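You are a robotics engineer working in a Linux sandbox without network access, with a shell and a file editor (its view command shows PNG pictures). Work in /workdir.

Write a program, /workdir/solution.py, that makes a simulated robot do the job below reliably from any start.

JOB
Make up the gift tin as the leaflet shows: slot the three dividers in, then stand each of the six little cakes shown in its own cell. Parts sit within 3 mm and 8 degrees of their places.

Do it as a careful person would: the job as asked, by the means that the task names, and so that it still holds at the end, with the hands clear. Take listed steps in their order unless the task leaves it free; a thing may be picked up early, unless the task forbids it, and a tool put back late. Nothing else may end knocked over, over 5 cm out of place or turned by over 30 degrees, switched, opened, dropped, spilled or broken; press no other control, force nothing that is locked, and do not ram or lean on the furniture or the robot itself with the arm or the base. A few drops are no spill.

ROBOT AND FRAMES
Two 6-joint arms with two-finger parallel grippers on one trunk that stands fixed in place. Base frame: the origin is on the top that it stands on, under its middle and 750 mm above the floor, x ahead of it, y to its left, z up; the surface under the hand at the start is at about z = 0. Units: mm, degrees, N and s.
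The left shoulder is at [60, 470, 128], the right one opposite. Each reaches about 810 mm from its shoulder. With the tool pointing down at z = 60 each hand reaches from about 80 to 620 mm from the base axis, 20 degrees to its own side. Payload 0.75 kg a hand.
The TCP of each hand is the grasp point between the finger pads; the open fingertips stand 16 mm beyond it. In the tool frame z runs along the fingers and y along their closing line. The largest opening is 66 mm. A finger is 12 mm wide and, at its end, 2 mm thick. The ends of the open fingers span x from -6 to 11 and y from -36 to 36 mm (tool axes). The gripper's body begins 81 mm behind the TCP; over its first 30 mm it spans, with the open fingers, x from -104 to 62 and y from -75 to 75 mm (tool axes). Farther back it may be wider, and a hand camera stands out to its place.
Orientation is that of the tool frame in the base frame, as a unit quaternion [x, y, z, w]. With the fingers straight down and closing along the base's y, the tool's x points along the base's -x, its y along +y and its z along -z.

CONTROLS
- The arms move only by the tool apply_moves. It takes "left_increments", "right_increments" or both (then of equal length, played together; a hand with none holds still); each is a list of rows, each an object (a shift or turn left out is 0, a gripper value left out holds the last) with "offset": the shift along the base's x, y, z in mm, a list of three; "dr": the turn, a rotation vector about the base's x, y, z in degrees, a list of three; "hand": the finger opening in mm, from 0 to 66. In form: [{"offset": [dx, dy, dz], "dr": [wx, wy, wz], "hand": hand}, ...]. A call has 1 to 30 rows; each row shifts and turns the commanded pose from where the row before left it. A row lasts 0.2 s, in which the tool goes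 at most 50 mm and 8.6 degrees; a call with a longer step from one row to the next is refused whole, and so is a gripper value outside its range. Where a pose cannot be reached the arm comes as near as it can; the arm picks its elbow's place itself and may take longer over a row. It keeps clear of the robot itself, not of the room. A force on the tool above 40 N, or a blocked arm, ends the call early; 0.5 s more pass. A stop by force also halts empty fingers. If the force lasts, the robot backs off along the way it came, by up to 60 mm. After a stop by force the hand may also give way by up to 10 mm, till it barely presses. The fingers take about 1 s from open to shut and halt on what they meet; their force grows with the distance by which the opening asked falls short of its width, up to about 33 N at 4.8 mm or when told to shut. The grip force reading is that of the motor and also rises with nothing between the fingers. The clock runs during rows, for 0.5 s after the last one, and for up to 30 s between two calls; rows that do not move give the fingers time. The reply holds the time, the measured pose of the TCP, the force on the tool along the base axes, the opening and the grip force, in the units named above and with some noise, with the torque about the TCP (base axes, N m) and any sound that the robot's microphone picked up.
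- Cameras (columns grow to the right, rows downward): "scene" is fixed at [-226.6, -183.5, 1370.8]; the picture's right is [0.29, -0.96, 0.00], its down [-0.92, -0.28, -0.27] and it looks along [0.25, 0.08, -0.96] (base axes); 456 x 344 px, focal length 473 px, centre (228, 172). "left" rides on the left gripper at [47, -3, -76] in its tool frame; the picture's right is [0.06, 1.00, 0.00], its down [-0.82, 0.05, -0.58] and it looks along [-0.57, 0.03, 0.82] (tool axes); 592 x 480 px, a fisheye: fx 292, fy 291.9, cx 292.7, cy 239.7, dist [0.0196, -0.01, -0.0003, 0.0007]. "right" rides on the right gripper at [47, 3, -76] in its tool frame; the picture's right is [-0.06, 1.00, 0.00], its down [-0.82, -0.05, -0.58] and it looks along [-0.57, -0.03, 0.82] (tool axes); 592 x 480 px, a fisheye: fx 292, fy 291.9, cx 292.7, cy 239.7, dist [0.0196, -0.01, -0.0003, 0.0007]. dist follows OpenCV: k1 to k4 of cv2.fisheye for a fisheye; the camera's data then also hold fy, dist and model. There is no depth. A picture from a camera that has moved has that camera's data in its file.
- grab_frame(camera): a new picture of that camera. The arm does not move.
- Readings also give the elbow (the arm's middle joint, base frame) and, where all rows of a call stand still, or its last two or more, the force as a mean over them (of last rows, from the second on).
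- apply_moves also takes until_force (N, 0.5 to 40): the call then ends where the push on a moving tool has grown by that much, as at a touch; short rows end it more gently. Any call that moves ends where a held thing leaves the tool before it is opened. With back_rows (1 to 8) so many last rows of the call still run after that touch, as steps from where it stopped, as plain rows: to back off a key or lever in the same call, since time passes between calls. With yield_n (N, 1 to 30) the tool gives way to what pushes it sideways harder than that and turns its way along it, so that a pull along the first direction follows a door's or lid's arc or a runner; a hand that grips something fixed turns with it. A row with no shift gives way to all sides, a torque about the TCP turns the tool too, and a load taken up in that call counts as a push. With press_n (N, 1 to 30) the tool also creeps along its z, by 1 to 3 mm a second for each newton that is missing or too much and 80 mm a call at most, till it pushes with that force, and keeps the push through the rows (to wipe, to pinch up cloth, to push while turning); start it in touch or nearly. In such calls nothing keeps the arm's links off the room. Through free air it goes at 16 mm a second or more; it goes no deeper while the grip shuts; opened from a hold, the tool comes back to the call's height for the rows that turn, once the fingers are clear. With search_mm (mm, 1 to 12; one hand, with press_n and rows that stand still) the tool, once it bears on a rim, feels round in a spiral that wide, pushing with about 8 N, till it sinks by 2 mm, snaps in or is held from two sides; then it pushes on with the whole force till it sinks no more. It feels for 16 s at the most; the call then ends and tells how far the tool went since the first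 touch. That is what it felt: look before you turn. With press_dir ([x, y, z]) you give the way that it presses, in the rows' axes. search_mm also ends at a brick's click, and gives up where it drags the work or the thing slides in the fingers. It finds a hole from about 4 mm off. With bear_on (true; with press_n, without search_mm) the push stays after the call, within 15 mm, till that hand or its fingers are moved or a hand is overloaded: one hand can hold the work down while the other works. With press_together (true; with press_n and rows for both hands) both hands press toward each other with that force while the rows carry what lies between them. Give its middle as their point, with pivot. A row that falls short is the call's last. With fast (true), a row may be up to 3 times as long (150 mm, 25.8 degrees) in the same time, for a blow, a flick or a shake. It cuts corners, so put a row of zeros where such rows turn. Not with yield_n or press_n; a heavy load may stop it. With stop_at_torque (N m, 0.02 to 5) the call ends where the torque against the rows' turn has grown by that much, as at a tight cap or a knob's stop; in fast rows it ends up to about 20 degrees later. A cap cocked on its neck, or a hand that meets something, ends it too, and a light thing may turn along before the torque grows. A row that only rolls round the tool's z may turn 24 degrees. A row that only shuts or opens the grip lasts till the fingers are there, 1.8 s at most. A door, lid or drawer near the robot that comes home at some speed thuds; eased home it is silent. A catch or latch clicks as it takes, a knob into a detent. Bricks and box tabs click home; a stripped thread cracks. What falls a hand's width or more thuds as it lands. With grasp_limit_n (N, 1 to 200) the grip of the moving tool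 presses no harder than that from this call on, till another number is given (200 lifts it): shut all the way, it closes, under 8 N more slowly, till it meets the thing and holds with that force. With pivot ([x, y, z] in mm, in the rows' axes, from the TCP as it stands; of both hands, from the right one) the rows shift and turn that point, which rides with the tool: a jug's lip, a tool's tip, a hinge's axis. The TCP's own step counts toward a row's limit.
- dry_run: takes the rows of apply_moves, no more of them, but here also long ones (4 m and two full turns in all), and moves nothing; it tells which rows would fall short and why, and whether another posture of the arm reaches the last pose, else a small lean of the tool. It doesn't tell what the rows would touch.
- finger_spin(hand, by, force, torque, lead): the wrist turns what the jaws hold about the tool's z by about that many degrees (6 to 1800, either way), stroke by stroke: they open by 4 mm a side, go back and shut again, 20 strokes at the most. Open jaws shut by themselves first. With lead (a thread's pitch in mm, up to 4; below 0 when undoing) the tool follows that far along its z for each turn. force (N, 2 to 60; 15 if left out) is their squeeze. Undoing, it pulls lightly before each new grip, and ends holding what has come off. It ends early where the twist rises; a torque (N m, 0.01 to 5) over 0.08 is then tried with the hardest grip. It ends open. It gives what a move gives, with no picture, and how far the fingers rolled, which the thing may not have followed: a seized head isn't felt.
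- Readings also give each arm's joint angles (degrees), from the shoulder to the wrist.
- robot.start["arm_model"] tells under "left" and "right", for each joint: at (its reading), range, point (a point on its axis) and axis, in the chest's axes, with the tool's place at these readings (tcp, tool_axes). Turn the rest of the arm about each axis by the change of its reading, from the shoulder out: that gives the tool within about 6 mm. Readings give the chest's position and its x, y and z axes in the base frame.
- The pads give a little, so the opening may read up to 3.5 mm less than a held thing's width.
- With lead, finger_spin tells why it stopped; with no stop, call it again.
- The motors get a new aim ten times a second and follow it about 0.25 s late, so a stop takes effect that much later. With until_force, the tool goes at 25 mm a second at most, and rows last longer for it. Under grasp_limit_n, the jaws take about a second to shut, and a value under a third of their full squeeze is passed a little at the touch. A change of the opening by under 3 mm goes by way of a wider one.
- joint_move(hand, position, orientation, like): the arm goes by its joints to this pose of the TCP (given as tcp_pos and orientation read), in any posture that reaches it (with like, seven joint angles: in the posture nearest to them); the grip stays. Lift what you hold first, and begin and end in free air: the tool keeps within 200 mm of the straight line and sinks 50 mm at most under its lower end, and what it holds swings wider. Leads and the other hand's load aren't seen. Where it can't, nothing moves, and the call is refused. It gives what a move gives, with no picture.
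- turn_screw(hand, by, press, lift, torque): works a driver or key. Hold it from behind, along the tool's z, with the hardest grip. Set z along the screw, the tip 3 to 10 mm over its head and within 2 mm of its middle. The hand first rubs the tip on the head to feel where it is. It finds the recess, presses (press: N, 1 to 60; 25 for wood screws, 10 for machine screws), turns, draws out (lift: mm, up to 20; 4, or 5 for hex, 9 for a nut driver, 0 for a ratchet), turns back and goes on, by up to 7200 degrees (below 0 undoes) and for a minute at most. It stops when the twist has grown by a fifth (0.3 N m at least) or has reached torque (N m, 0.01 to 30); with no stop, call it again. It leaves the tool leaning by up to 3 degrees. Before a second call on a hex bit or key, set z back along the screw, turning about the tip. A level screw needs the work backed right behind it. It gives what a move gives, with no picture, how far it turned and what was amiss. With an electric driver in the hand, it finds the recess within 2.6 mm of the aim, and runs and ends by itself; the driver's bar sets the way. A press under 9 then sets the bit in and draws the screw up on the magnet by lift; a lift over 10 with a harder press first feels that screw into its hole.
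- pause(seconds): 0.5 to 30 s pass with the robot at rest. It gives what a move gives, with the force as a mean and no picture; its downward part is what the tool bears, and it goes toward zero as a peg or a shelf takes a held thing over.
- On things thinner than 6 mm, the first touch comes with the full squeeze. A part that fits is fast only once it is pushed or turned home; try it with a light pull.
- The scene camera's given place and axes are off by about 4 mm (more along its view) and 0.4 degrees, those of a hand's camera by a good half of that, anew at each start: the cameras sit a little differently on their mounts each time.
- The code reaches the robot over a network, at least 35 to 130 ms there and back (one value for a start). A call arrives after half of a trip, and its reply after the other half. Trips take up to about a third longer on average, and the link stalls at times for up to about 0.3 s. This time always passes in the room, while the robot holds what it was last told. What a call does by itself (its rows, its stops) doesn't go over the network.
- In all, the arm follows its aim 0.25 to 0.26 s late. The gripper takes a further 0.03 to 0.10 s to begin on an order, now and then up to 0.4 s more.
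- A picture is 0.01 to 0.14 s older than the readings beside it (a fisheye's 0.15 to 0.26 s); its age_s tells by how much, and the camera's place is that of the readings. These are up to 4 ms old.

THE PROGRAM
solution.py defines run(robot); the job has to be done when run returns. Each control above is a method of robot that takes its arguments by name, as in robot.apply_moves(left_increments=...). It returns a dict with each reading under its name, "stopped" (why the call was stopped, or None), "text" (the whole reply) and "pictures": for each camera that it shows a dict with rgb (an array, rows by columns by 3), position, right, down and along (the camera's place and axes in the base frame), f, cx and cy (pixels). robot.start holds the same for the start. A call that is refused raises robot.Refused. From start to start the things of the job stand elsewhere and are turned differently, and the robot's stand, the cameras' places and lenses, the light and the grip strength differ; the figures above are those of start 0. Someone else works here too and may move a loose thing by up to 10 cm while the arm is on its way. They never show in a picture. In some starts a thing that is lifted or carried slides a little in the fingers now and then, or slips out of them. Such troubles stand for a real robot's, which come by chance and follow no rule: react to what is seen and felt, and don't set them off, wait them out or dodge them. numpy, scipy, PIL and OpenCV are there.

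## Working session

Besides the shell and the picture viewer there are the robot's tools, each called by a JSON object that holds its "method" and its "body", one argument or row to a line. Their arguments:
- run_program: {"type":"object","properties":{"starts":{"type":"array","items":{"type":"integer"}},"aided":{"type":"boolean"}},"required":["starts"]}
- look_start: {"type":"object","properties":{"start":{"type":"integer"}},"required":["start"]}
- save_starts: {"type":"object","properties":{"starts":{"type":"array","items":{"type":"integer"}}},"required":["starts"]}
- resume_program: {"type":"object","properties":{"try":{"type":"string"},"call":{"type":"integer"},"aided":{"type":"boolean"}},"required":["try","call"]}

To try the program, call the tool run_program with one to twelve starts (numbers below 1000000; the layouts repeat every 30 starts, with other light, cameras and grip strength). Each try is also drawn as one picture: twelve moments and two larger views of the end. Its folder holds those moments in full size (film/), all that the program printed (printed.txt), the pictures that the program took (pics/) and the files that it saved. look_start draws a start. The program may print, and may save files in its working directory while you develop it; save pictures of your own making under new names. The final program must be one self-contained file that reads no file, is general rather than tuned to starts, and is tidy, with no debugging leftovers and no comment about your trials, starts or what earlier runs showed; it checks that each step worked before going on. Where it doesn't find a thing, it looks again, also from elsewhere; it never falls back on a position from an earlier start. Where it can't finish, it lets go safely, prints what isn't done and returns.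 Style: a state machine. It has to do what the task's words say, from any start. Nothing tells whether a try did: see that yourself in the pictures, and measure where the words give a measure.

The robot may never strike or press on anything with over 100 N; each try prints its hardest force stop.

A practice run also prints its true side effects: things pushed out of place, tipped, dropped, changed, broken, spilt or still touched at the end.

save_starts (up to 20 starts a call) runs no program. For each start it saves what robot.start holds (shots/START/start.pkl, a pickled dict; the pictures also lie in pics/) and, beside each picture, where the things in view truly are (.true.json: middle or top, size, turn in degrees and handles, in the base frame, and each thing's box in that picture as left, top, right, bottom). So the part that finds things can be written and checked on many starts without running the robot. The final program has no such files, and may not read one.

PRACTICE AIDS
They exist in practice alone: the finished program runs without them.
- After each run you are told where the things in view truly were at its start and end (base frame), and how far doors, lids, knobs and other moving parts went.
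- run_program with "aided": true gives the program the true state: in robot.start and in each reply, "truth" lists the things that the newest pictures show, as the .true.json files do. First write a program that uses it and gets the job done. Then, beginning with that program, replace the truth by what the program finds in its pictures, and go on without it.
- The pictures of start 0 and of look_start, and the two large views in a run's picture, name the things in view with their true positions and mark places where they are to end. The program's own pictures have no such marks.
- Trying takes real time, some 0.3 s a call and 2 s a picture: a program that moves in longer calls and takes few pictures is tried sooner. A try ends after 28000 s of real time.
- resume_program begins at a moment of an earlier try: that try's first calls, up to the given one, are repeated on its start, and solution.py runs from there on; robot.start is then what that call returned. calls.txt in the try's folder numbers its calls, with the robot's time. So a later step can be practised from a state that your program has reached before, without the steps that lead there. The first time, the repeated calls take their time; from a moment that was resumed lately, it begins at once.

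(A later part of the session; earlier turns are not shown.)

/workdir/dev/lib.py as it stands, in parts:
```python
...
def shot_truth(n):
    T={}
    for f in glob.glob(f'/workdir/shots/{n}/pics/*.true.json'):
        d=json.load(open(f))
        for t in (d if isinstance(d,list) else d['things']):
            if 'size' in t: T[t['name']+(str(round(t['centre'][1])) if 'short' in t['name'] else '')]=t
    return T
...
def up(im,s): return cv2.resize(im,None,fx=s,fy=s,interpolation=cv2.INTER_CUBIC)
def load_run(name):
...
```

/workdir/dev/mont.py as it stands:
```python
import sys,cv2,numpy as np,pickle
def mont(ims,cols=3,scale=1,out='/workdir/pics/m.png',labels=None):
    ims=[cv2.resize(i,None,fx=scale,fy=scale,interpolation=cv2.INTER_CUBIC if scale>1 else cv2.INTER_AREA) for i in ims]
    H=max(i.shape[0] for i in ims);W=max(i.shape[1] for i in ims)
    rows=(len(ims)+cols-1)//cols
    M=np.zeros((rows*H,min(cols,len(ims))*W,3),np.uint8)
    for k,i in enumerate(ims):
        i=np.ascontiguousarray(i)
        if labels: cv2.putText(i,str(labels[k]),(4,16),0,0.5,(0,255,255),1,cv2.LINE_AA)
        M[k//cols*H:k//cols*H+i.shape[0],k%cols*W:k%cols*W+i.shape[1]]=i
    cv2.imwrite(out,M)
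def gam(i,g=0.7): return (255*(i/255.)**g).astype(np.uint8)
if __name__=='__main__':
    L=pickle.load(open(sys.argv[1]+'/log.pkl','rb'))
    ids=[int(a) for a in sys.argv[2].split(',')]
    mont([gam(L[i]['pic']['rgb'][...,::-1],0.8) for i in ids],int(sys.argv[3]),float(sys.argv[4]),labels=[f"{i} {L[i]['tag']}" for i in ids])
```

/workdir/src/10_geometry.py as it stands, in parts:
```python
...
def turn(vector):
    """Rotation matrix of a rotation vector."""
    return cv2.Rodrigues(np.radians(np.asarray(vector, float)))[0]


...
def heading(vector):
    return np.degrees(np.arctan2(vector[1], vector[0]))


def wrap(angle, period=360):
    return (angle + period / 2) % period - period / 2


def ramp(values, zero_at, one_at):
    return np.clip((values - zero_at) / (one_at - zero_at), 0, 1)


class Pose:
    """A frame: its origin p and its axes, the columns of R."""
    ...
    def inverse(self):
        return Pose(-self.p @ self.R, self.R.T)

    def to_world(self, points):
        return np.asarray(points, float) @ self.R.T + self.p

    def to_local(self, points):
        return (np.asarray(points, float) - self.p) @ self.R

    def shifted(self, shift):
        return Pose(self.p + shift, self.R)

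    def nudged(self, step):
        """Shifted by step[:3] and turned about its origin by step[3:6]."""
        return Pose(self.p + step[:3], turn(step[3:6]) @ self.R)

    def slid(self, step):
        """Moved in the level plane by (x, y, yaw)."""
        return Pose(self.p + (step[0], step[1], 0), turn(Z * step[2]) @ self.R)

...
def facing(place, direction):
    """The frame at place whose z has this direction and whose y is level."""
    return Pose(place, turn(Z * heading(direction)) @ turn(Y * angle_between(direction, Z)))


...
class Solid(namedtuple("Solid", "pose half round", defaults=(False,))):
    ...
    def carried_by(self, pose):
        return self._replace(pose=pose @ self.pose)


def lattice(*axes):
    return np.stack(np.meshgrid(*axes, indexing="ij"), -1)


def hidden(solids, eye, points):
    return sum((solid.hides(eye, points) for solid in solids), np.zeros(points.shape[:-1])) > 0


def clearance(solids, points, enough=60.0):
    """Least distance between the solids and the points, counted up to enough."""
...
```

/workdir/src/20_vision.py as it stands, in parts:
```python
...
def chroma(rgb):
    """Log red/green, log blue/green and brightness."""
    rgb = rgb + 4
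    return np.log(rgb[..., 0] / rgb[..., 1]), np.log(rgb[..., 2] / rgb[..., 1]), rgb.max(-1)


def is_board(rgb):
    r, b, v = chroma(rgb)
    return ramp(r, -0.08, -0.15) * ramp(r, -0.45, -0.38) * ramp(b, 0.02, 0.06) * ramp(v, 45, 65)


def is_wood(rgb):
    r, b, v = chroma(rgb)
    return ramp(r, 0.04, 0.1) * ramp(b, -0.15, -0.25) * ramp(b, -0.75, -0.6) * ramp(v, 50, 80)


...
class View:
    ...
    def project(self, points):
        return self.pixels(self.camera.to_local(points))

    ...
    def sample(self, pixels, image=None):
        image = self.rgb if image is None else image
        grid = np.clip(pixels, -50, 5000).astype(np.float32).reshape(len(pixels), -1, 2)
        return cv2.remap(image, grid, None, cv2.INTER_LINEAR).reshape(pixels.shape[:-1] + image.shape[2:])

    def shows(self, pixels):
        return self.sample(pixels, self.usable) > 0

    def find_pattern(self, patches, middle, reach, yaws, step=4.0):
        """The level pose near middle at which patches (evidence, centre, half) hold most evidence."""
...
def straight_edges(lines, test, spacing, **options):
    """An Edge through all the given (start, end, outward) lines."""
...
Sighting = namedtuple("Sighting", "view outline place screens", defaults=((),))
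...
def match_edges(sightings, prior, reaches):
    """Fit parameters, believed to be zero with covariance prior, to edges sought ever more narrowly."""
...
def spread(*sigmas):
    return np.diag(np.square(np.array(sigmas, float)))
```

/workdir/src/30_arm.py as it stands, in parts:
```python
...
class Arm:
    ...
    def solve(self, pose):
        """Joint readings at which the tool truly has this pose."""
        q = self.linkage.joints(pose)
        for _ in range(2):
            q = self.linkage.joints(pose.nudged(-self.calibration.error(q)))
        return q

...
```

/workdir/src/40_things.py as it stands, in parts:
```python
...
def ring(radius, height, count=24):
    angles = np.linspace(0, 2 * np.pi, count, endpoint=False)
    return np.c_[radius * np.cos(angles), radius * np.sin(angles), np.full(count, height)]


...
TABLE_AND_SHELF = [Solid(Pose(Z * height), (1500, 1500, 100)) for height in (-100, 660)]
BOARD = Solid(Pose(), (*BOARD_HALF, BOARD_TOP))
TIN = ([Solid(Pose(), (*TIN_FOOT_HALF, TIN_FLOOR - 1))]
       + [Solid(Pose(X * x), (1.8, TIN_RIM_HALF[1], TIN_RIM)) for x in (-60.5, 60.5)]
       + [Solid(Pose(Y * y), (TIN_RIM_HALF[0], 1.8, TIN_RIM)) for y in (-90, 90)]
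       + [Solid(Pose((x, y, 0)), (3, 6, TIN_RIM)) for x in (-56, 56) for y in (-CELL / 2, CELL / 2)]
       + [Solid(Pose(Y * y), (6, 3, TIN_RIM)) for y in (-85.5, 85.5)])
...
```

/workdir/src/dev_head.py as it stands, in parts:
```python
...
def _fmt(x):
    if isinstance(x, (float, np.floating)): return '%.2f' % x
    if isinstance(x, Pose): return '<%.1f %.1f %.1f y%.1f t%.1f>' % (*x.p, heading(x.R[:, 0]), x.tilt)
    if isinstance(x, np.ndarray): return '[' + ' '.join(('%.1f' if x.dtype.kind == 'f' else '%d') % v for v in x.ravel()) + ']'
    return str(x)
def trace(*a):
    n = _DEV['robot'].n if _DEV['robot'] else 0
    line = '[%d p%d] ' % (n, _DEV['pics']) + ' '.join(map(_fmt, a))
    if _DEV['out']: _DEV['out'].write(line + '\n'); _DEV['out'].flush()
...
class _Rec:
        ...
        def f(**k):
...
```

View /workdir/pics/m.png

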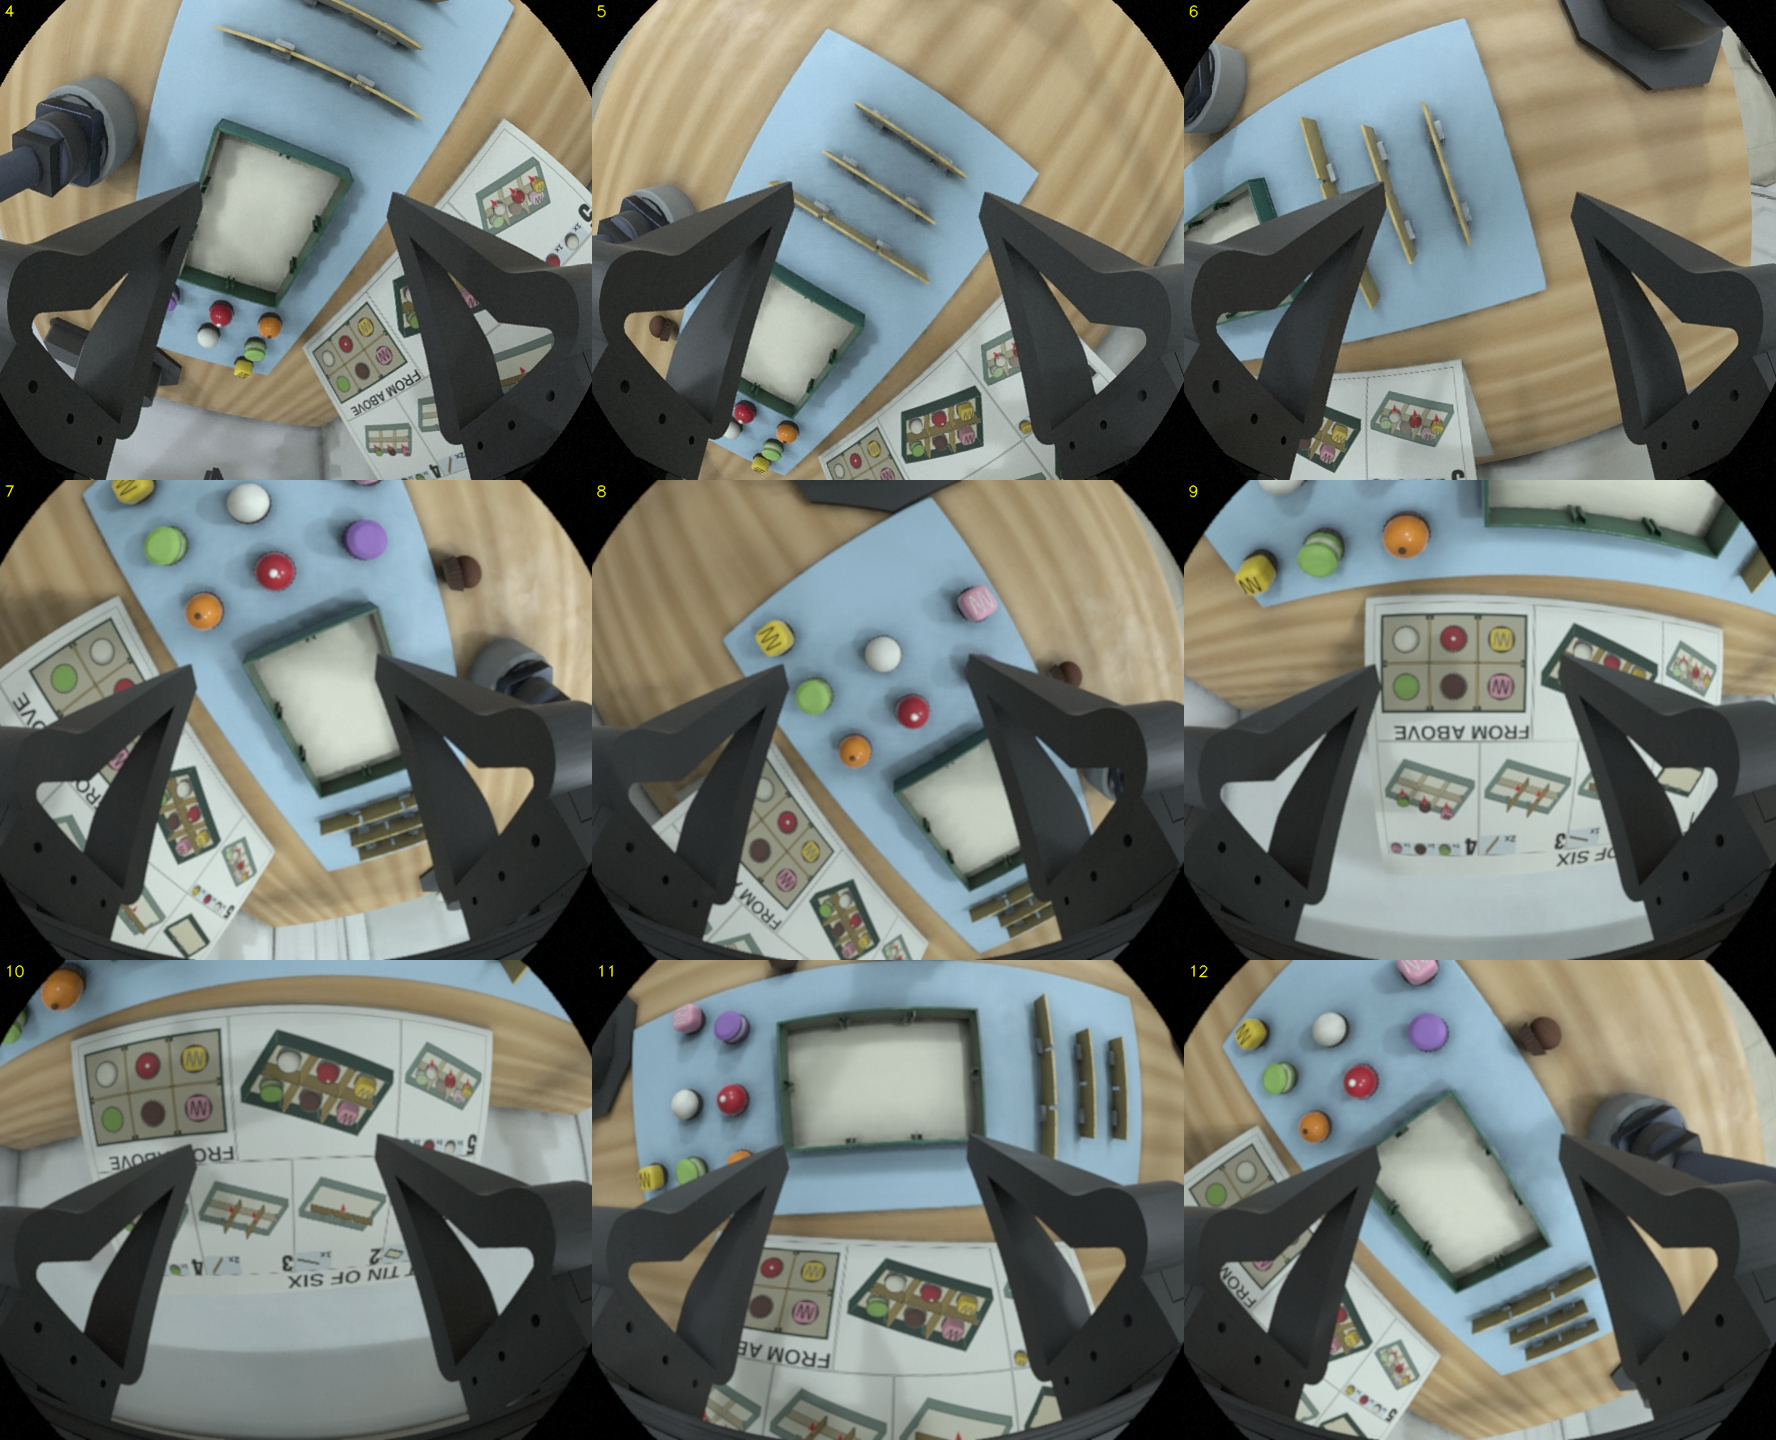

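```bash
cd /workdir && cat dev/t_board.py | head -30; cat > dev/t_leaf.py <<'EOF'
exec(open('/workdir/dev/lib.py').read())
def is_paper(rgb):
    r,b,v=chroma(rgb)
    return ramp(r,-0.16,-0.11)*ramp(r,0.06,0.02)*ramp(b,-0.2,-0.13)*ramp(b,0.09,0.05)*ramp(v,80,110)
def paper_edge(i,o): return is_paper(i)*is_wood(o)
ims=[]
for n in (0,3,4,11,14,22):
    calls,V=load_run(f'010_start{n}')
    tr=open(f'/workdir/runs/010_start{n}/trace.txt').read().split('True True <')[1].split()
    c=np.array([float(tr[0]),float(tr[1]),0])
    v=V[10];rgb=cv2.GaussianBlur(v.rgb,(0,0),0.8)
    pap=is_paper(rgb);wd=is_wood(rgb)+is_board(rgb)
    sc,pose=v.find_pattern([(pap-wd,(8,0),(8,210)),(wd-pap,(-12,0),(8,210))],c+X*170,200,range(-20,21,2))
    W=210
    edges=[straight_edges([((0,-W,0),(0,W,0),-X),((0,-W,0),(150,-W,0),-Y),((0,W,0),(150,W,0),Y)],paper_edge,4)]
    def place(x): return pose.slid(x).shifted(Z*x[3])@Pose(R=turn(Y*(-60+x[4])))
    m=match_edges([Sighting(V[k],lambda e:edges,lambda x,k=k:V[k].camera.inverse()@place(x)) for k in (4,5,6,7,8,9,10,11,12)],spread(10,10,3,5,10),(20,10,5,3))
    T=[t for t in calls[0][2]['truth'] if 'leaf' in t['name']] if calls[0][2].get('truth') else None
    print(n,round(sc,2),_fmt(pose),m.x,m.found,m.sought)
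    P=place(m.x)
    for k in (9,10):
        g=lattice(np.arange(310,-10,-.75),np.arange(225,-225,-.75),[0])[:,:,0]
        ims.append(gam(np.clip(V[k].sample(V[k].project(P.to_world(g))),0,255)[...,::-1],0.8))
mont(ims[:6],3,1)
EOF
python dev/t_leaf.py
```

```text
from lib import *
ims=[]
for n in range(40):
    t0=time.time();T=shot_truth(n);v=View(shot(n)['pictures']['scene']);c=np.array(T['gift tin']['centre'][:2]+[0])
    rgb=cv2.GaussianBlur(v.rgb,(0,0),.8)
    board,wood,pale,green=is_board(rgb),is_wood(rgb),is_lining(rgb),is_tin(rgb)*ramp(chroma(rgb)[0],-.12,-.2)
    s1,B=v.find_pattern([(board-wood,(0,0),BOARD_HALF)],(270,0,8),280,range(-30,31,3),8)
    m=match_edges([(v,board_outline,lambda x:v.camera.inverse()@B.slid(x))],spread(15,15,3),(12,6,3));B=B.slid(m.x)
    s2,Tn=v.find_pattern([(pale*ramp(rgb.max(-1),100,130)-4*green,(0,0),(50,80)),(5*green-board-wood,(0,0),(64,93))],B.p+Z*22,110,range(-90,90,5),3)
    paper=pale*ramp(rgb.max(-1),80,110)-board-wood
    s3,Lf=v.find_pattern([(paper,(16,0),(16,210)),(board+wood,(-16,0),(16,210))],B.p+X*170,200,range(-20,21,2),4)
    L=T['gift tin leaflet'];LT=Pose(L['centre'][:2]+[0],turn(Z*(L['yaw']+90)))@Pose((-96,0,0))
    print(n,'%.2f'%s1,B.step_from(Pose(c))[[0,1,5]],m.found[0],'tin %.2f'%s2,Tn.step_from(B)[[0,1,5]],'leaf %.2f'%s3,(Pose(c)@B.inverse()@Lf).step_from(LT)[[0,1,5]],'%.1fs'%(time.time()-t0))
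0 1.83 <362.3 -21.6 0.0 y-4.0 t0.0> [-8.05 -8.5  -0.91  6.21 -0.26] [142  77  40 145  80 134 143  59 117] [150  77  59 152  80 136 177  59 117]
3 1.77 <361.1 99.3 0.0 y-4.0 t0.0> [-6.14  8.76 -1.19  6.09 -0.48] [108  79  87 116  63 130 146  55  87] [114  79  88 137  88 157 172  55  87]
4 1.77 <375.6 49.0 0.0 y2.0 t0.0> [-8.58  9.78  0.31  6.36 -0.22] [115  69  62 115  70 134 145  66  79] [126  69  82 117  70 151 163  66  79]
11 1.72 <456.3 -108.4 0.0 y2.0 t0.0> [-5.81  4.86  0.78  6.33 -0.25] [143  75  38 144  78 141 124  55  65] [152  75  62 150  78 141 177  55  67]
14 1.77 <379.5 61.3 0.0 y0.0 t0.0> [-6.57  8.35 -1.04  6.39 -0.79] [112  71  71 111  73 135 145  62  80] [122  71  79 128  77 151 164  62  80]
22 1.79 <421.8 -41.5 0.0 y-2.0 t0.0> [ -5.51 -14.79   0.69   6.54  -0.33] [144  73  54 119  77 144 146  58  83] [151  73  72 139  77 159 169  58  83]
```

View /workdir/pics/m.png

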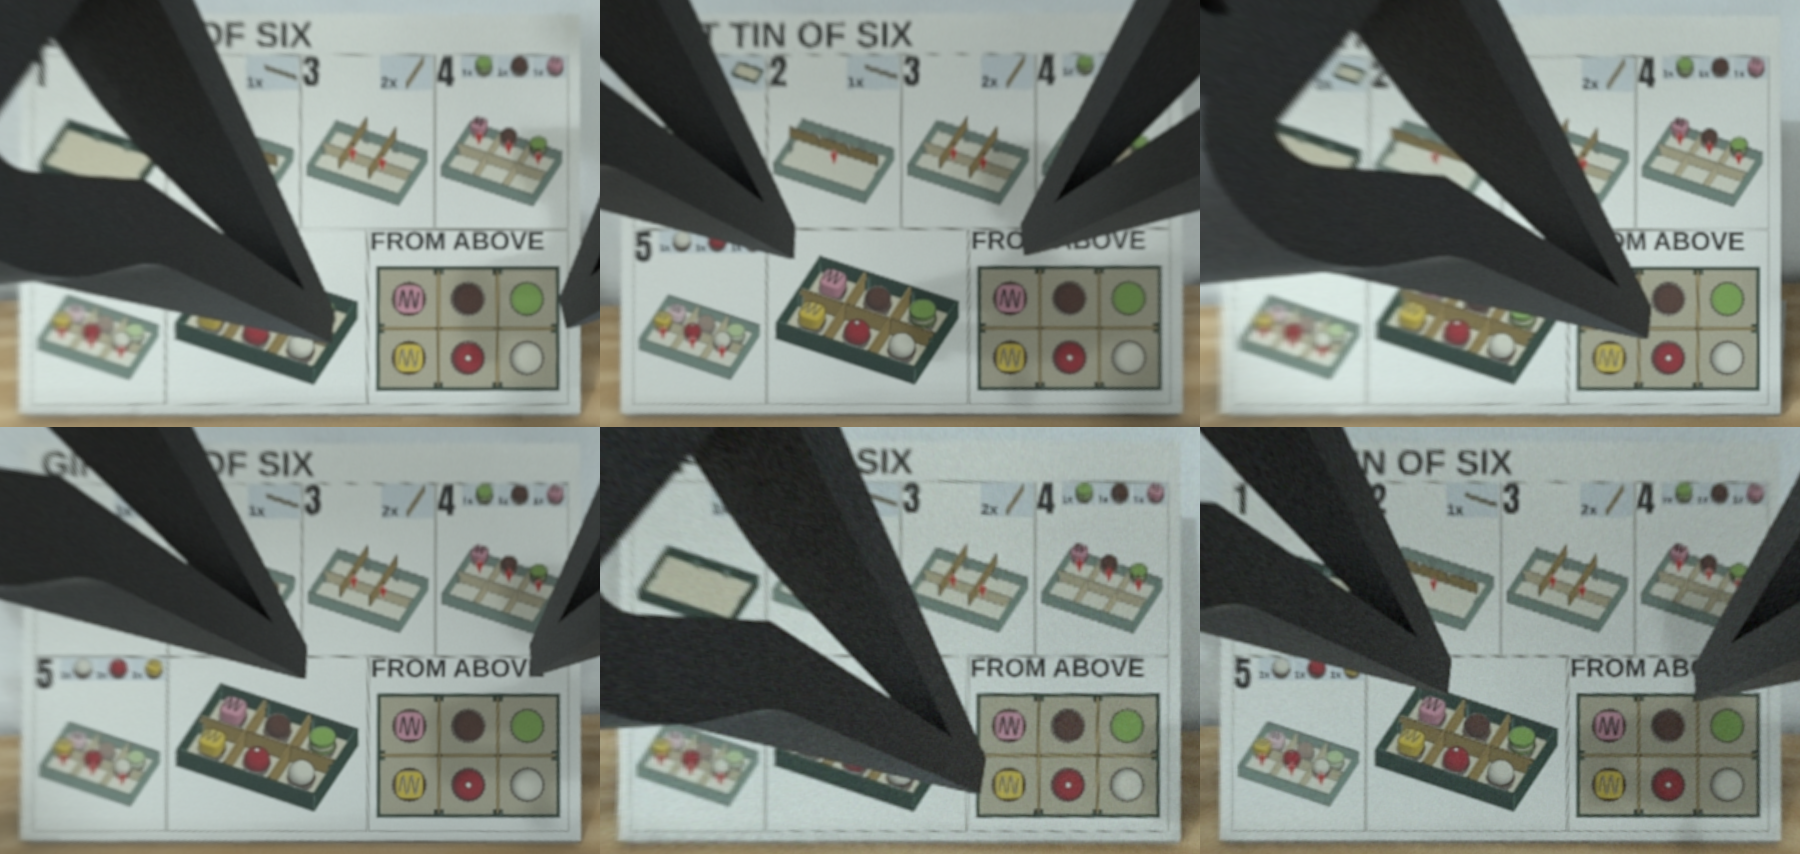

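```bash
cd /workdir && cat >> dev/t_leaf.py <<'EOF'
EOF
python - <<'EOF'
s=open('/workdir/dev/t_leaf.py').read()
s=s.replace("    for k in (9,10):\n","""    for k in (9,10):
        v=V[k];out=[]
        for cx in (29.5,-29.5):
          for cy in (59,0,-59):
            pts=P.to_world((np.vstack([ring(r,0) for r in (5,8,11)])+(cx,cy,0))*.75+(64.2,-126,0));px=v.project(pts)
            col=v.sample(px);col=col[col.sum(1)>=np.median(col.sum(1))];r,b,V_=chroma(np.median(col,0))
            out.append('%5.2f %5.2f %3d'%(r,b,V_) if v.shows(px).all() else '      --       ')
        print('   ',k,' | '.join(out))
    for k in (9,10):
""").replace("mont(ims[:6],3,1)","").replace("    print(n,round","    #print(n,round")
exec(s)
ims=[];lab=[]
for n in (3,14):
    calls,V=load_run(f'010_start{n}')
    for i in (12,13,14,15,16,17): ims.append(bgr(V[i]));lab.append(f'{n}:{i}')
mont(ims,4,.8,labels=lab)
EOF
```

```text
    9  0.28  0.09 143 |  0.22 -0.10  59 | -0.32 -0.66 125 |  0.06 -0.69 160 |  0.86  0.09 116 | -0.05 -0.09 167
    10  0.29  0.09 104 |  0.23 -0.10  50 | -0.32 -0.67 103 |  0.07 -0.69 121 |  0.90  0.09  99 | -0.05 -0.10 141
    9       --        |  0.21 -0.09  69 | -0.33 -0.66 139 |  0.05 -0.65 155 |  0.87  0.09 117 | -0.06 -0.07 178
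    10  0.26  0.10 128 |  0.21 -0.09  53 | -0.32 -0.65 103 |  0.05 -0.72 140 |  0.86  0.09 103 | -0.06 -0.07 153
    9  0.24  0.11 129 |  0.19 -0.08  61 | -0.33 -0.65 125 |  0.03 -0.66 142 |  0.84  0.06 106 | -0.07 -0.08 162
    10  0.26  0.10 106 |  0.18 -0.09  47 | -0.34 -0.67  98 |  0.05 -0.69 112 |  0.83  0.06  82 | -0.07 -0.09 129
    9  0.23  0.09 135 |  0.20 -0.10  54 | -0.33 -0.67 116 |  0.05 -0.67 146 |  0.81  0.04 101 | -0.06 -0.07 165
    10  0.26  0.10 108 |  0.22 -0.11  52 | -0.32 -0.65 107 |  0.05 -0.69 121 |  0.82  0.06  95 | -0.07 -0.08 155
    9       --        |  0.19 -0.08  66 | -0.33 -0.65 132 |       --        |  0.82  0.05 114 | -0.07 -0.08 172
    10  0.25  0.09 116 |  0.20 -0.08  53 | -0.32 -0.66 105 |  0.03 -0.71 126 |  0.84  0.08  92 | -0.07 -0.09 138
    9  0.27  0.09 141 |  0.22 -0.11  67 | -0.31 -0.69 119 |  0.06 -0.71 158 |  0.89  0.07 118 | -0.05 -0.09 170
    10  0.29  0.10 104 |  0.25 -0.11  48 | -0.32 -0.69  97 |  0.07 -0.73 115 |  0.91  0.06  84 | -0.05 -0.10 129
```

View /workdir/pics/m.png

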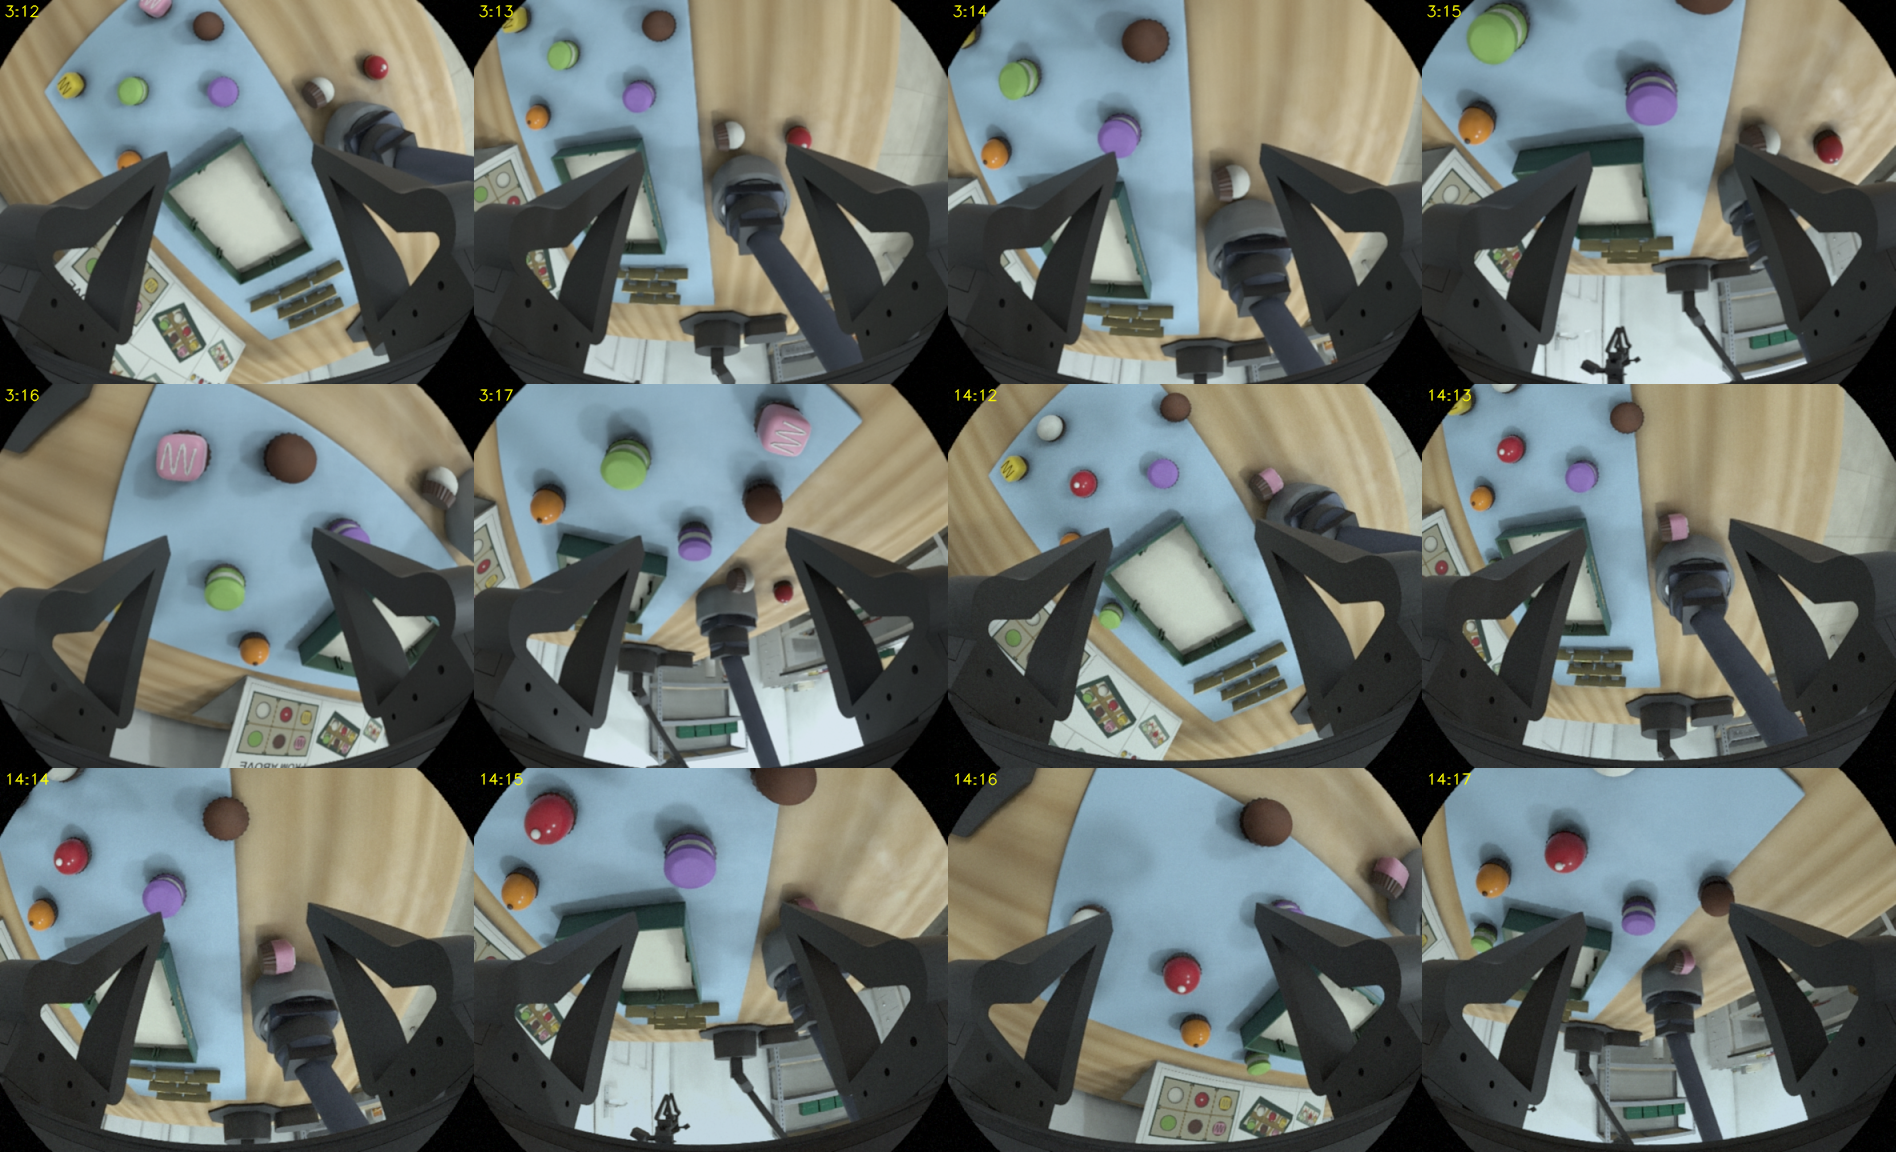

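```bash
cd /workdir && python - <<'EOF'
exec(open('/workdir/dev/lib.py').read())
seen=set()
for n in range(30):
    T=shot_truth(n)
    for k,t in T.items():
        if t.get('tilt',0) and t['tilt']>3 and 'leaf' not in k: print(n,k,t['centre'],t['size'],t['yaw'],t['tilt'])
print(T)
EOF
```

```text
0 chocolate truffle [35.0, -137.0, 18.0] [34.0, 34.0, 33.0] 28.0 72
3 coconut ball [24.0, -83.0, 16.0] [34.0, 34.0, 33.0] 94.0 102
4 raspberry dome [28.0, -146.0, 14.0] [34.0, 34.0, 32.0] 31.0 108
7 green macaron [195.0, -125.0, 19.0] [34.0, 34.0, 30.0] -140.0 20
8 chocolate truffle [79.0, -195.0, 16.0] [34.0, 34.0, 33.0] 91.0 99
8 raspberry dome [96.0, -307.0, 20.0] [34.0, 34.0, 32.0] 47.0 21
9 chocolate truffle [44.0, -99.0, 20.0] [34.0, 34.0, 33.0] -61.0 19
11 green macaron [126.0, -288.0, 17.0] [34.0, 34.0, 30.0] 65.0 94
14 pink fondant cake [25.0, -68.0, 16.0] [34.0, 34.0, 31.0] -131.0 99
20 chocolate truffle [195.0, -250.0, 20.0] [34.0, 34.0, 33.0] -36.0 20
20 lemon fondant cake [173.0, -131.0, 16.0] [34.0, 34.0, 31.0] -87.0 98
21 raspberry dome [149.0, -169.0, 20.0] [34.0, 34.0, 32.0] -96.0 26
22 lemon fondant cake [97.0, -184.0, 20.0] [34.0, 34.0, 31.0] 115.0 22
22 raspberry dome [95.0, -273.0, 20.0] [34.0, 34.0, 32.0] 156.0 20
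24 lemon fondant cake [126.0, -192.0, 16.0] [34.0, 34.0, 31.0] 9.0 102
26 coconut ball [177.0, -158.0, 16.0] [34.0, 34.0, 33.0] 85.0 104
27 raspberry dome [95.0, -249.0, 19.0] [34.0, 34.0, 32.0] -143.0 20
28 pink fondant cake [196.0, -210.0, 19.0] [34.0, 34.0, 31.0] -150.0 21
{'long divider': {'name': 'long divider', 'centre': [340.0, 120.0, 21.0], 'size': [176.0, 2.0, 26.0], 'yaw': -180.0, 'tilt': 0, 'foot_top_z': [8.0, 34.0], 'box': [327, 89, 370, 233]}, 'short divider170': {'name': 'short divider', 'centre': [340.0, 170.0, 21.0], 'size': [117.0, 2.0, 26.0], 'yaw': -180.0, 'tilt': 0, 'foot_top_z': [8.0, 34.0], 'box': [368, 121, 407, 219]}, 'short divider220': {'name': 'short divider', 'centre': [340.0, 220.0, 21.0], 'size': [117.0, 2.0, 26.0], 'yaw': -180.0, 'tilt': 0, 'foot_top_z': [8.0, 34.0], 'box': [407, 129, 444, 195]}, 'pink fondant cake': {'name': 'pink fondant cake', 'centre': [153.0, -69.0, 16.0], 'size': [34.0, 34.0, 31.0], 'yaw': 30.0, 'tilt': 0, 'foot_top_z': [0.0, 31.0], 'box': [173, -30, 218, 9]}, 'chocolate truffle': {'name': 'chocolate truffle', 'centre': [128.0, -160.0, 17.0], 'size': [34.0, 34.0, 33.0], 'yaw': -170.0, 'tilt': 0, 'foot_top_z': [0.0, 33.0], 'box': [100, -44, 153, 1]}, 'green macaron': {'name': 'green macaron', 'centre': [440.0, -87.0, 23.0], 'size': [34.0, 34.0, 30.0], 'yaw': 41.0, 'tilt': 0, 'foot_top_z': [8.0, 38.0]}, 'lemon fondant cake': {'name': 'lemon fondant cake', 'centre': [412.0, -322.0, 24.0], 'size': [34.0, 34.0, 31.0], 'yaw': 90.0, 'tilt': 0, 'foot_top_z': [8.0, 39.0], 'box': [28, 181, 54, 208]}, 'raspberry dome': {'name': 'raspberry dome', 'centre': [249.0, -238.0, 24.0], 'size': [34.0, 34.0, 32.0], 'yaw': -84.0, 'tilt': 0, 'foot_top_z': [8.0, 40.0], 'box': [49, 61, 86, 100]}, 'coconut ball': {'name': 'coconut ball', 'centre':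 [323.0, -257.0, 25.0], 'size': [34.0, 34.0, 33.0], 'yaw': 16.0, 'tilt': 0, 'foot_top_z': [8.0, 41.0], 'box': [46, 119, 77, 152]}, 'apricot dome': {'name': 'apricot dome', 'centre': [412.0, -190.0, 24.0], 'size': [34.0, 34.0, 32.0], 'yaw': 72.0, 'tilt': 0, 'foot_top_z': [8.0, 40.0], 'box': [95, 184, 120, 202]}, 'purple macaron': {'name': 'purple macaron', 'centre': [268.0, -190.0, 23.0], 'size': [34.0, 34.0, 30.0], 'yaw': 90.0, 'tilt': 0, 'foot_top_z': [8.0, 38.0], 'box': [76, 73, 115, 111]}, 'gift tin': {'name': 'gift tin', 'centre': [340.0, -45.0, 22.0], 'size': [183.0, 124.0, 28.0], 'yaw': -90.0, 'tilt': 0, 'foot_top_z': [8.0, 36.0], 'box': [116, 82, 290, 213]}, 'blue pastry board': {'name': 'blue pastry board', 'centre': [340.0, -45.0, 9.0], 'size': [640.0, 260.0, 17.0], 'yaw': -90.0, 'tilt': 0, 'foot_top_z': [0.0, 17.0], 'box': [-15, 21, 492, 254]}, 'gift tin leaflet': {'name': 'gift tin leaflet', 'centre': [614.0, 41.0, 133.0], 'size': [420.0, 193.0, 265.0], 'yaw': -88.0, 'tilt': 0, 'foot_top_z': [0.0, 265.0], 'box': [75, 259, 433, 468]}}
```

```bash
cd /workdir && cat > src/45_cakes.py <<'EOF'
def lathe(profile):
    return np.vstack([ring(radius, height - CAKE_MIDDLE) for radius, height in profile])


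def cap(centre, lowest):
    return [(15.75 * math.cos(angle), centre + 15.75 * math.sin(angle)) for angle in np.radians(range(lowest, 91, 13))]


CAKE_MIDDLE = 16.0  # a cake's origin, over its bottom
CUP = lathe([(13.5, 0), (17, 10)])
BALL = lathe(cap(17.2, -27))
DOME = lathe([(15.7, 10)] + cap(14.3, -1))
MACARON = lathe([(16.3, 10), (16.3, 25.5), (14.5, 28.5), (11, 30)])
FONDANT = np.vstack([lathe([(8, 10), (8, 28), (6, 30)])[::2] + (x, y, 0) for x in (-6, 6) for y in (-6, 6)])

# The colour is (log red/green, log blue/green), with its leeway and the range of its brightness.
Flavour = namedtuple("Flavour", "shape width colour leeway brightness")
FLAVOURS = {
    "pink fondant": Flavour(FONDANT, 28, (0.29, 0.13), (0.2, 0.14), (55, 400)),
    "lemon fondant": Flavour(FONDANT, 28, (0.07, -1.08), (0.17, 0.45), (45, 400)),
    "chocolate truffle": Flavour(BALL, 31.5, (0.31, -0.2), (0.16, 0.15), (20, 125)),
    "coconut ball": Flavour(BALL, 31.5, (-0.07, -0.03), (0.08, 0.06), (80, 400)),
    "green macaron": Flavour(MACARON, 32.5, (-0.32, -0.62), (0.17, 0.3), (45, 400)),
    "purple macaron": Flavour(MACARON, 32.5, (0.23, 0.56), (0.2, 0.26), (45, 400)),
    "raspberry dome": Flavour(DOME, 31.5, (1.15, 0.2), (0.62, 0.3), (35, 400)),
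    "apricot dome": Flavour(DOME, 31.5, (0.46, -0.92), (0.2, 0.42), (45, 400)),
}


def is_cup(rgb):
    r, b, v = chroma(rgb)
    return ramp(v, 90, 70) * ramp(r, -0.25, -0.15)


class Crop:
    """The part of a view around a place, resampled in mm on a plane that faces the camera."""

    GRID = lattice(*2 * [np.linspace(-30, 30, 51)], [0])[:, :, 0]
    DIRECTIONS = ring(1, 0)[:, :2]
    REACHES = (DIRECTIONS @ GRID[..., :2].reshape(-1, 2).T).astype(np.float32)

    def __init__(self, view, place, screens):
        self.frame = facing(place, view.camera.p - place)
        self.distance = math.dist(view.camera.p, place)
        grid = self.frame.to_world(self.GRID)
        pixels = view.project(grid)
        self.rgb = view.sample(pixels)
        self.open = view.shows(pixels) & ~hidden(screens, view.camera.p, grid)

    def silhouette(self, points, softness):
        """How much of each spot the convex hull of the points covers."""
        local = self.frame.to_local(points)
        flat = local[:, :2] / (1 - local[:, 2:] / self.distance)
        beyond = (self.REACHES - (flat @ self.DIRECTIONS.T).max(0)[:, None].astype(np.float32)).max(0)
        return ramp(beyond, softness, -softness).reshape(self.open.shape)


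class Cake:
    def __init__(self, name):
        self.name, self.flavour = name, FLAVOURS[name]
        self.points = np.vstack([CUP, self.flavour.shape])
        self.pose = None

    def coloured(self, rgb):
        r, b, v = chroma(rgb)
        (red, blue), (red_leeway, blue_leeway), (dimmest, brightest) = self.flavour[2:]
        off = np.hypot((r - red) / red_leeway, (b - blue) / blue_leeway)
        return ramp(off, 1.25, 0.85) * ramp(v, 0.8 * dimmest, dimmest) * ramp(v, 1.15 * brightest, brightest)

    def evidence(self, crop):
        """Where the crop shows this cake's icing, with its decorations filled in, and where a paper cup."""
        icing = ndimage.grey_closing(self.coloured(cv2.GaussianBlur(crop.rgb, (0, 0), 0.5)), footprint=DISC)
        return np.array([icing, is_cup(crop.rgb) * (1 - icing)])

    def draw(self, crop, pose, softness):
        icing, cup = (crop.silhouette(pose.to_world(part), softness) for part in (self.flavour.shape, CUP))
        from_above = crop.frame.R[:, 2] @ pose.R[:, 2] > 0
        return np.array([icing, cup * (1 - icing)] if from_above else [icing * (1 - cup), cup])

    def fit(self, crops, start, leeway, gap):
        """Adjust a pose until the cake looks as the crops show it. gap(pose) is its distance from its support."""
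        seen = [self.evidence(crop) for crop in crops]
        weights = [crop.open * np.array([1, 0.6])[:, None, None] for crop in crops]

        def misses(x, softness):
            pose = start.nudged(x)
            drawn = [((self.draw(crop, pose, softness) - evidence) * weight).ravel()
                     for crop, evidence, weight in zip(crops, seen, weights)]
            return np.concatenate(drawn + [2 * x / leeway, [3 * gap(pose)]])

        x = np.zeros(6)
        for softness in (4, 4, 3, 3, 2, 2, 1.5, 1.5, 1.5):
            miss = misses(x, softness)
            slopes = np.array([misses(x + step, softness) - miss for step in np.eye(6) / 10]) * 10
            x -= np.linalg.solve(slopes @ slopes.T, slopes @ miss)
        pose = start.nudged(x)
        area = sum((self.draw(crop, pose, 1.5) * weight ** 2).sum() for crop, weight in zip(crops, weights))
        return 1 - np.square(misses(x, 1.5)).sum() / max(area, 1), pose


DISC = cv2.getStructuringElement(cv2.MORPH_ELLIPSE, (7, 7))


EOF
cat > dev/t_cake.py <<'EOF'
exec(open('/workdir/dev/lib.py').read())
ns=[int(a) for a in sys.argv[1].split(',')]
ims=[]
for n in ns:
    calls,V=load_run(f'010_start{n}');T=shot_truth(n)
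    for c_ in calls:
        for t in c_[2].get('truth') or []:
            if 'size' in t: T.setdefault(t['name'],t)
    tr=open(f'/workdir/runs/010_start{n}/trace.txt').read().split('True True <')[1].split()
    B=Pose([float(tr[0]),float(tr[1]),0],turn(Z*float(tr[3][1:])));W=B@Pose(T['blue pastry board']['centre'][:2]+[0]).inverse()
    ground=[TABLE_AND_SHELF[0],BOARD.carried_by(B)]
    for name in FLAVOURS:
        t=[t for k,t in T.items() if k.startswith(name)][0];c=Cake(name);p=W.to_world(t['centre'])
        crops=[Crop(V[k],p+(2,-2,1),[s.carried_by(B) for s in TIN[1:5]]) for k in (7,8,12,13,11,14,16)]
        crops=[cr for cr in crops if cr.open[12:-12,12:-12].mean()>.8][:3]
        if not crops: print(n,name,'unseen');continue
        gap=lambda pose:clearance(ground,pose.to_world(c.points))
        t0=time.time()
        up_=max([c.fit(crops,Pose(p+(2,-2,1),turn(Z*y)),np.array([20,20,20,.1,.1,60]),gap) for y in (0,45)],key=first)
        fr=c.fit(crops,up_[1],np.array([20,20,20,30,30,60]),gap)
        ly=max([c.fit(crops,Pose(p+(2,-2,1),turn(Z*y)@turn(Y*95)),np.array([20,20,20,30,30,60]),gap) for y in range(0,360,90)],key=first)
        q,P=max([(up_[0]+.02,up_[1]),fr,ly],key=first)
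        print(n,'%-18s'%name,len(crops),'up %.3f free %.3f(%2.0f) ly %.3f(%3.0f)'%(up_[0],fr[0],fr[1].tilt,ly[0],ly[1].tilt),'true tilt %3d'%t['tilt'],'err',P.p-p,'yaw %.1f'%wrap(heading(P.R[:,0])-t['yaw'],90) if 'fond' in name else '','%.1fs'%(time.time()-t0))
        for cr in (crops+crops+crops)[:3]:
            e=c.evidence(cr);d=c.draw(cr,P,1)
            a=up(gam(np.clip(cr.rgb[...,::-1],0,255),.8),3)
            for m,col in zip(d,((0,0,255),(255,255,0))):
                cs,_=cv2.findContours((up(m.astype(np.float32),3)>.5).astype(np.uint8),cv2.RETR_LIST,cv2.CHAIN_APPROX_NONE)
                for cc in cs: a[cc[::3,0,1],cc[::3,0,0]]=col
            b=up((np.dstack([e[1],e[0],~cr.open*.5])*255).astype(np.uint8),3)
            ims+= [a,b]
mont(ims[:96],12,1)
EOF
python dev/t_cake.py 3,14,0,4,11,22
```

```text
3 pink fondant       3 up 0.939 free 0.940( 2) ly 0.876( 67) true tilt   0 err [-0.2  -0.47  0.23] yaw 3.2 0.3s
3 lemon fondant      2 up 0.873 free 0.885(14) ly 0.833( 89) true tilt   0 err [ 0.61 -0.67 -0.44] yaw -2.1 0.7s
3 chocolate truffle  3 up 0.905 free 0.894( 6) ly 0.825( 68) true tilt   0 err [ 0.32 -0.22 -1.28]  0.7s
3 coconut ball       3 up 0.024 free 0.496(100) ly 0.534(101) true tilt 102 err [0.49 0.76 0.26]  0.7s
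3 green macaron      3 up 0.963 free 0.963( 3) ly 0.903( 62) true tilt   0 err [ 0.28 -0.4   1.06]  0.4s
3 purple macaron     3 up 0.938 free 0.941( 2) ly 0.877( 56) true tilt   0 err [0.13 0.1  1.13]  0.3s
3 raspberry dome     2 up 0.579 free 0.752(52) ly 0.742( 55) true tilt   0 err [ 3.41 -1.66  3.97]  0.2s
3 apricot dome       3 up 0.850 free 0.850( 6) ly 0.824( 58) true tilt   0 err [ 1.34  0.26 -0.43]  0.3s
14 pink fondant       3 up 0.056 free 0.034(21) ly 0.435(100) true tilt  99 err [0.68 0.9  1.16] yaw 7.1 0.3s
14 lemon fondant      2 up 0.877 free 0.885(15) ly 0.830( 89) true tilt   0 err [ 0.91 -0.81 -0.54] yaw -7.0 0.3s
14 chocolate truffle  3 up 0.944 free 0.947( 8) ly 0.925( 13) true tilt   0 err [-0.82 -0.1  -1.15]  0.6s
14 coconut ball       3 up 0.887 free 0.907(10) ly 0.887( 12) true tilt   0 err [ 0.39 -0.72  0.  ]  0.6s
14 green macaron      3 up 0.923 free 0.923( 2) ly 0.877( 74) true tilt   0 err [1.17 1.11 0.71]  0.5s
14 purple macaron     3 up 0.938 free 0.937( 4) ly 0.879( 55) true tilt   0 err [-0.16  0.08  1.13]  0.4s
14 raspberry dome     3 up 0.926 free 0.914( 6) ly 0.890( 46) true tilt   0 err [ 0.04 -0.06 -0.05]  0.3s
14 apricot dome       3 up 0.855 free 0.852( 6) ly 0.833( 55) true tilt   0 err [ 1.16  0.32 -0.28]  0.3s
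0 pink fondant       3 up 0.952 free 0.954( 3) ly 0.892( 65) true tilt   0 err [-0.18 -0.27  0.29] yaw -1.4 0.3s
0 lemon fondant      2 up 0.880 free 0.887(14) ly 0.831( 90) true tilt   0 err [ 0.64 -0.73 -0.53] yaw -6.3 0.2s
0 chocolate truffle  3 up 0.724 free 0.764(30) ly 0.757( 33) true tilt  72 err [ 3.54 -0.18  2.98]  0.4s
0 coconut ball       3 up 0.946 free 0.953( 8) ly 0.936( 10) true tilt   0 err [ 0.19 -0.25 -0.62]  0.4s
0 green macaron      3 up 0.954 free 0.955( 5) ly 0.910( 66) true tilt   0 err [ 0.75 -0.78  0.8 ]  0.3s
0 purple macaron     3 up 0.940 free 0.945( 3) ly 0.893( 59) true tilt   0 err [ 0.15 -0.23  1.21]  0.3s
0 raspberry dome     3 up 0.903 free 0.910( 7) ly 0.884( 38) true tilt   0 err [0.01 0.32 0.17]  0.3s
0 apricot dome       3 up 0.855 free 0.845( 5) ly 0.814( 63) true tilt   0 err [ 1.41 -0.11 -0.29]  0.3s
4 pink fondant       3 up 0.954 free 0.954( 0) ly 0.887( 66) true tilt   0 err [-0.11 -0.14 -0.07] yaw -3.9 0.4s
4 lemon fondant      3 up 0.890 free 0.908(17) ly 0.858( 89) true tilt   0 err [ 0.62 -1.33 -0.49] yaw -7.8 0.3s
4 chocolate truffle  3 up 0.908 free 0.911( 2) ly 0.857( 25) true tilt   0 err [ 0.15  0.15 -1.12]  0.3s
4 coconut ball       3 up 0.886 free 0.905(11) ly 0.886( 13) true tilt   0 err [ 0.17 -0.53  0.11]  0.4s
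4 green macaron      3 up 0.939 free 0.940( 1) ly 0.889( 65) true tilt   0 err [ 1.36 -0.54  0.82]  0.4s
4 purple macaron     3 up 0.940 free 0.941( 1) ly 0.877( 55) true tilt   0 err [-0.04  0.11  1.25]  0.4s
4 raspberry dome     3 up -0.037 free 0.739(114) ly 0.801(115) true tilt 108 err [ 1.63 -0.2   1.15]  0.5s
4 apricot dome       3 up 0.856 free 0.850( 7) ly 0.838( 56) true tilt   0 err [ 1.33  0.27 -0.35]  0.5s
11 pink fondant       3 up 0.898 free 0.905( 5) ly 0.786( 59) true tilt   0 err [-0.57 -0.01  0.51] yaw 3.6 0.4s
11 lemon fondant      3 up 0.876 free 0.880( 4) ly 0.813( 76) true tilt   0 err [1.32 0.72 0.31] yaw -3.2 0.5s
11 chocolate truffle  3 up 0.903 free 0.904( 2) ly 0.857( 29) true tilt   0 err [ 0.14  0.   -1.  ]  0.5s
11 coconut ball       3 up 0.937 free 0.951( 9) ly 0.928( 13) true tilt   0 err [ 0.28 -0.19 -0.06]  0.5s
11 green macaron      2 up 0.205 free 0.549(86) ly 0.667(109) true tilt  94 err [-0.19  0.18  1.99]  0.3s
11 purple macaron     3 up 0.911 free 0.917( 5) ly 0.865( 47) true tilt   0 err [-0.13 -0.2   1.62]  0.4s
11 raspberry dome     3 up 0.882 free 0.895( 8) ly 0.860( 27) true tilt   0 err [-0.29 -0.47  0.71]  0.4s
11 apricot dome       3 up 0.854 free 0.862( 6) ly 0.825( 50) true tilt   0 err [1.02 0.33 0.14]  0.4s
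22 pink fondant       3 up 0.875 free 0.877( 3) ly 0.812( 69) true tilt   0 err [-0.9 -0.5  0.4] yaw -1.8 0.4s
22 lemon fondant      3 up 0.859 free 0.895( 9) ly 0.820( 50) true tilt  22 err [-2.33 -0.66 -0.65] yaw -1.0 0.5s
22 chocolate truffle  3 up 0.921 free 0.918( 4) ly 0.826( 62) true tilt   0 err [-0.34 -0.12 -1.02]  0.5s
22 coconut ball       3 up 0.734 free 0.762(13) ly 0.746( 15) true tilt   0 err [ 0.16 -0.13  1.46]  0.5s
22 green macaron      3 up 0.954 free 0.955( 3) ly 0.903( 64) true tilt   0 err [ 0.45 -0.57  1.1 ]  0.4s
22 purple macaron     3 up 0.934 free 0.943( 7) ly 0.899( 40) true tilt   0 err [-0.08 -0.5   1.71]  0.4s
22 raspberry dome     3 up 0.804 free 0.863(25) ly 0.795( 55) true tilt  20 err [-0.58 -0.22 -0.39]  0.4s
22 apricot dome       3 up 0.875 free 0.869( 2) ly 0.836( 51) true tilt   0 err [ 0.75 -0.02  0.01]  0.4s
```

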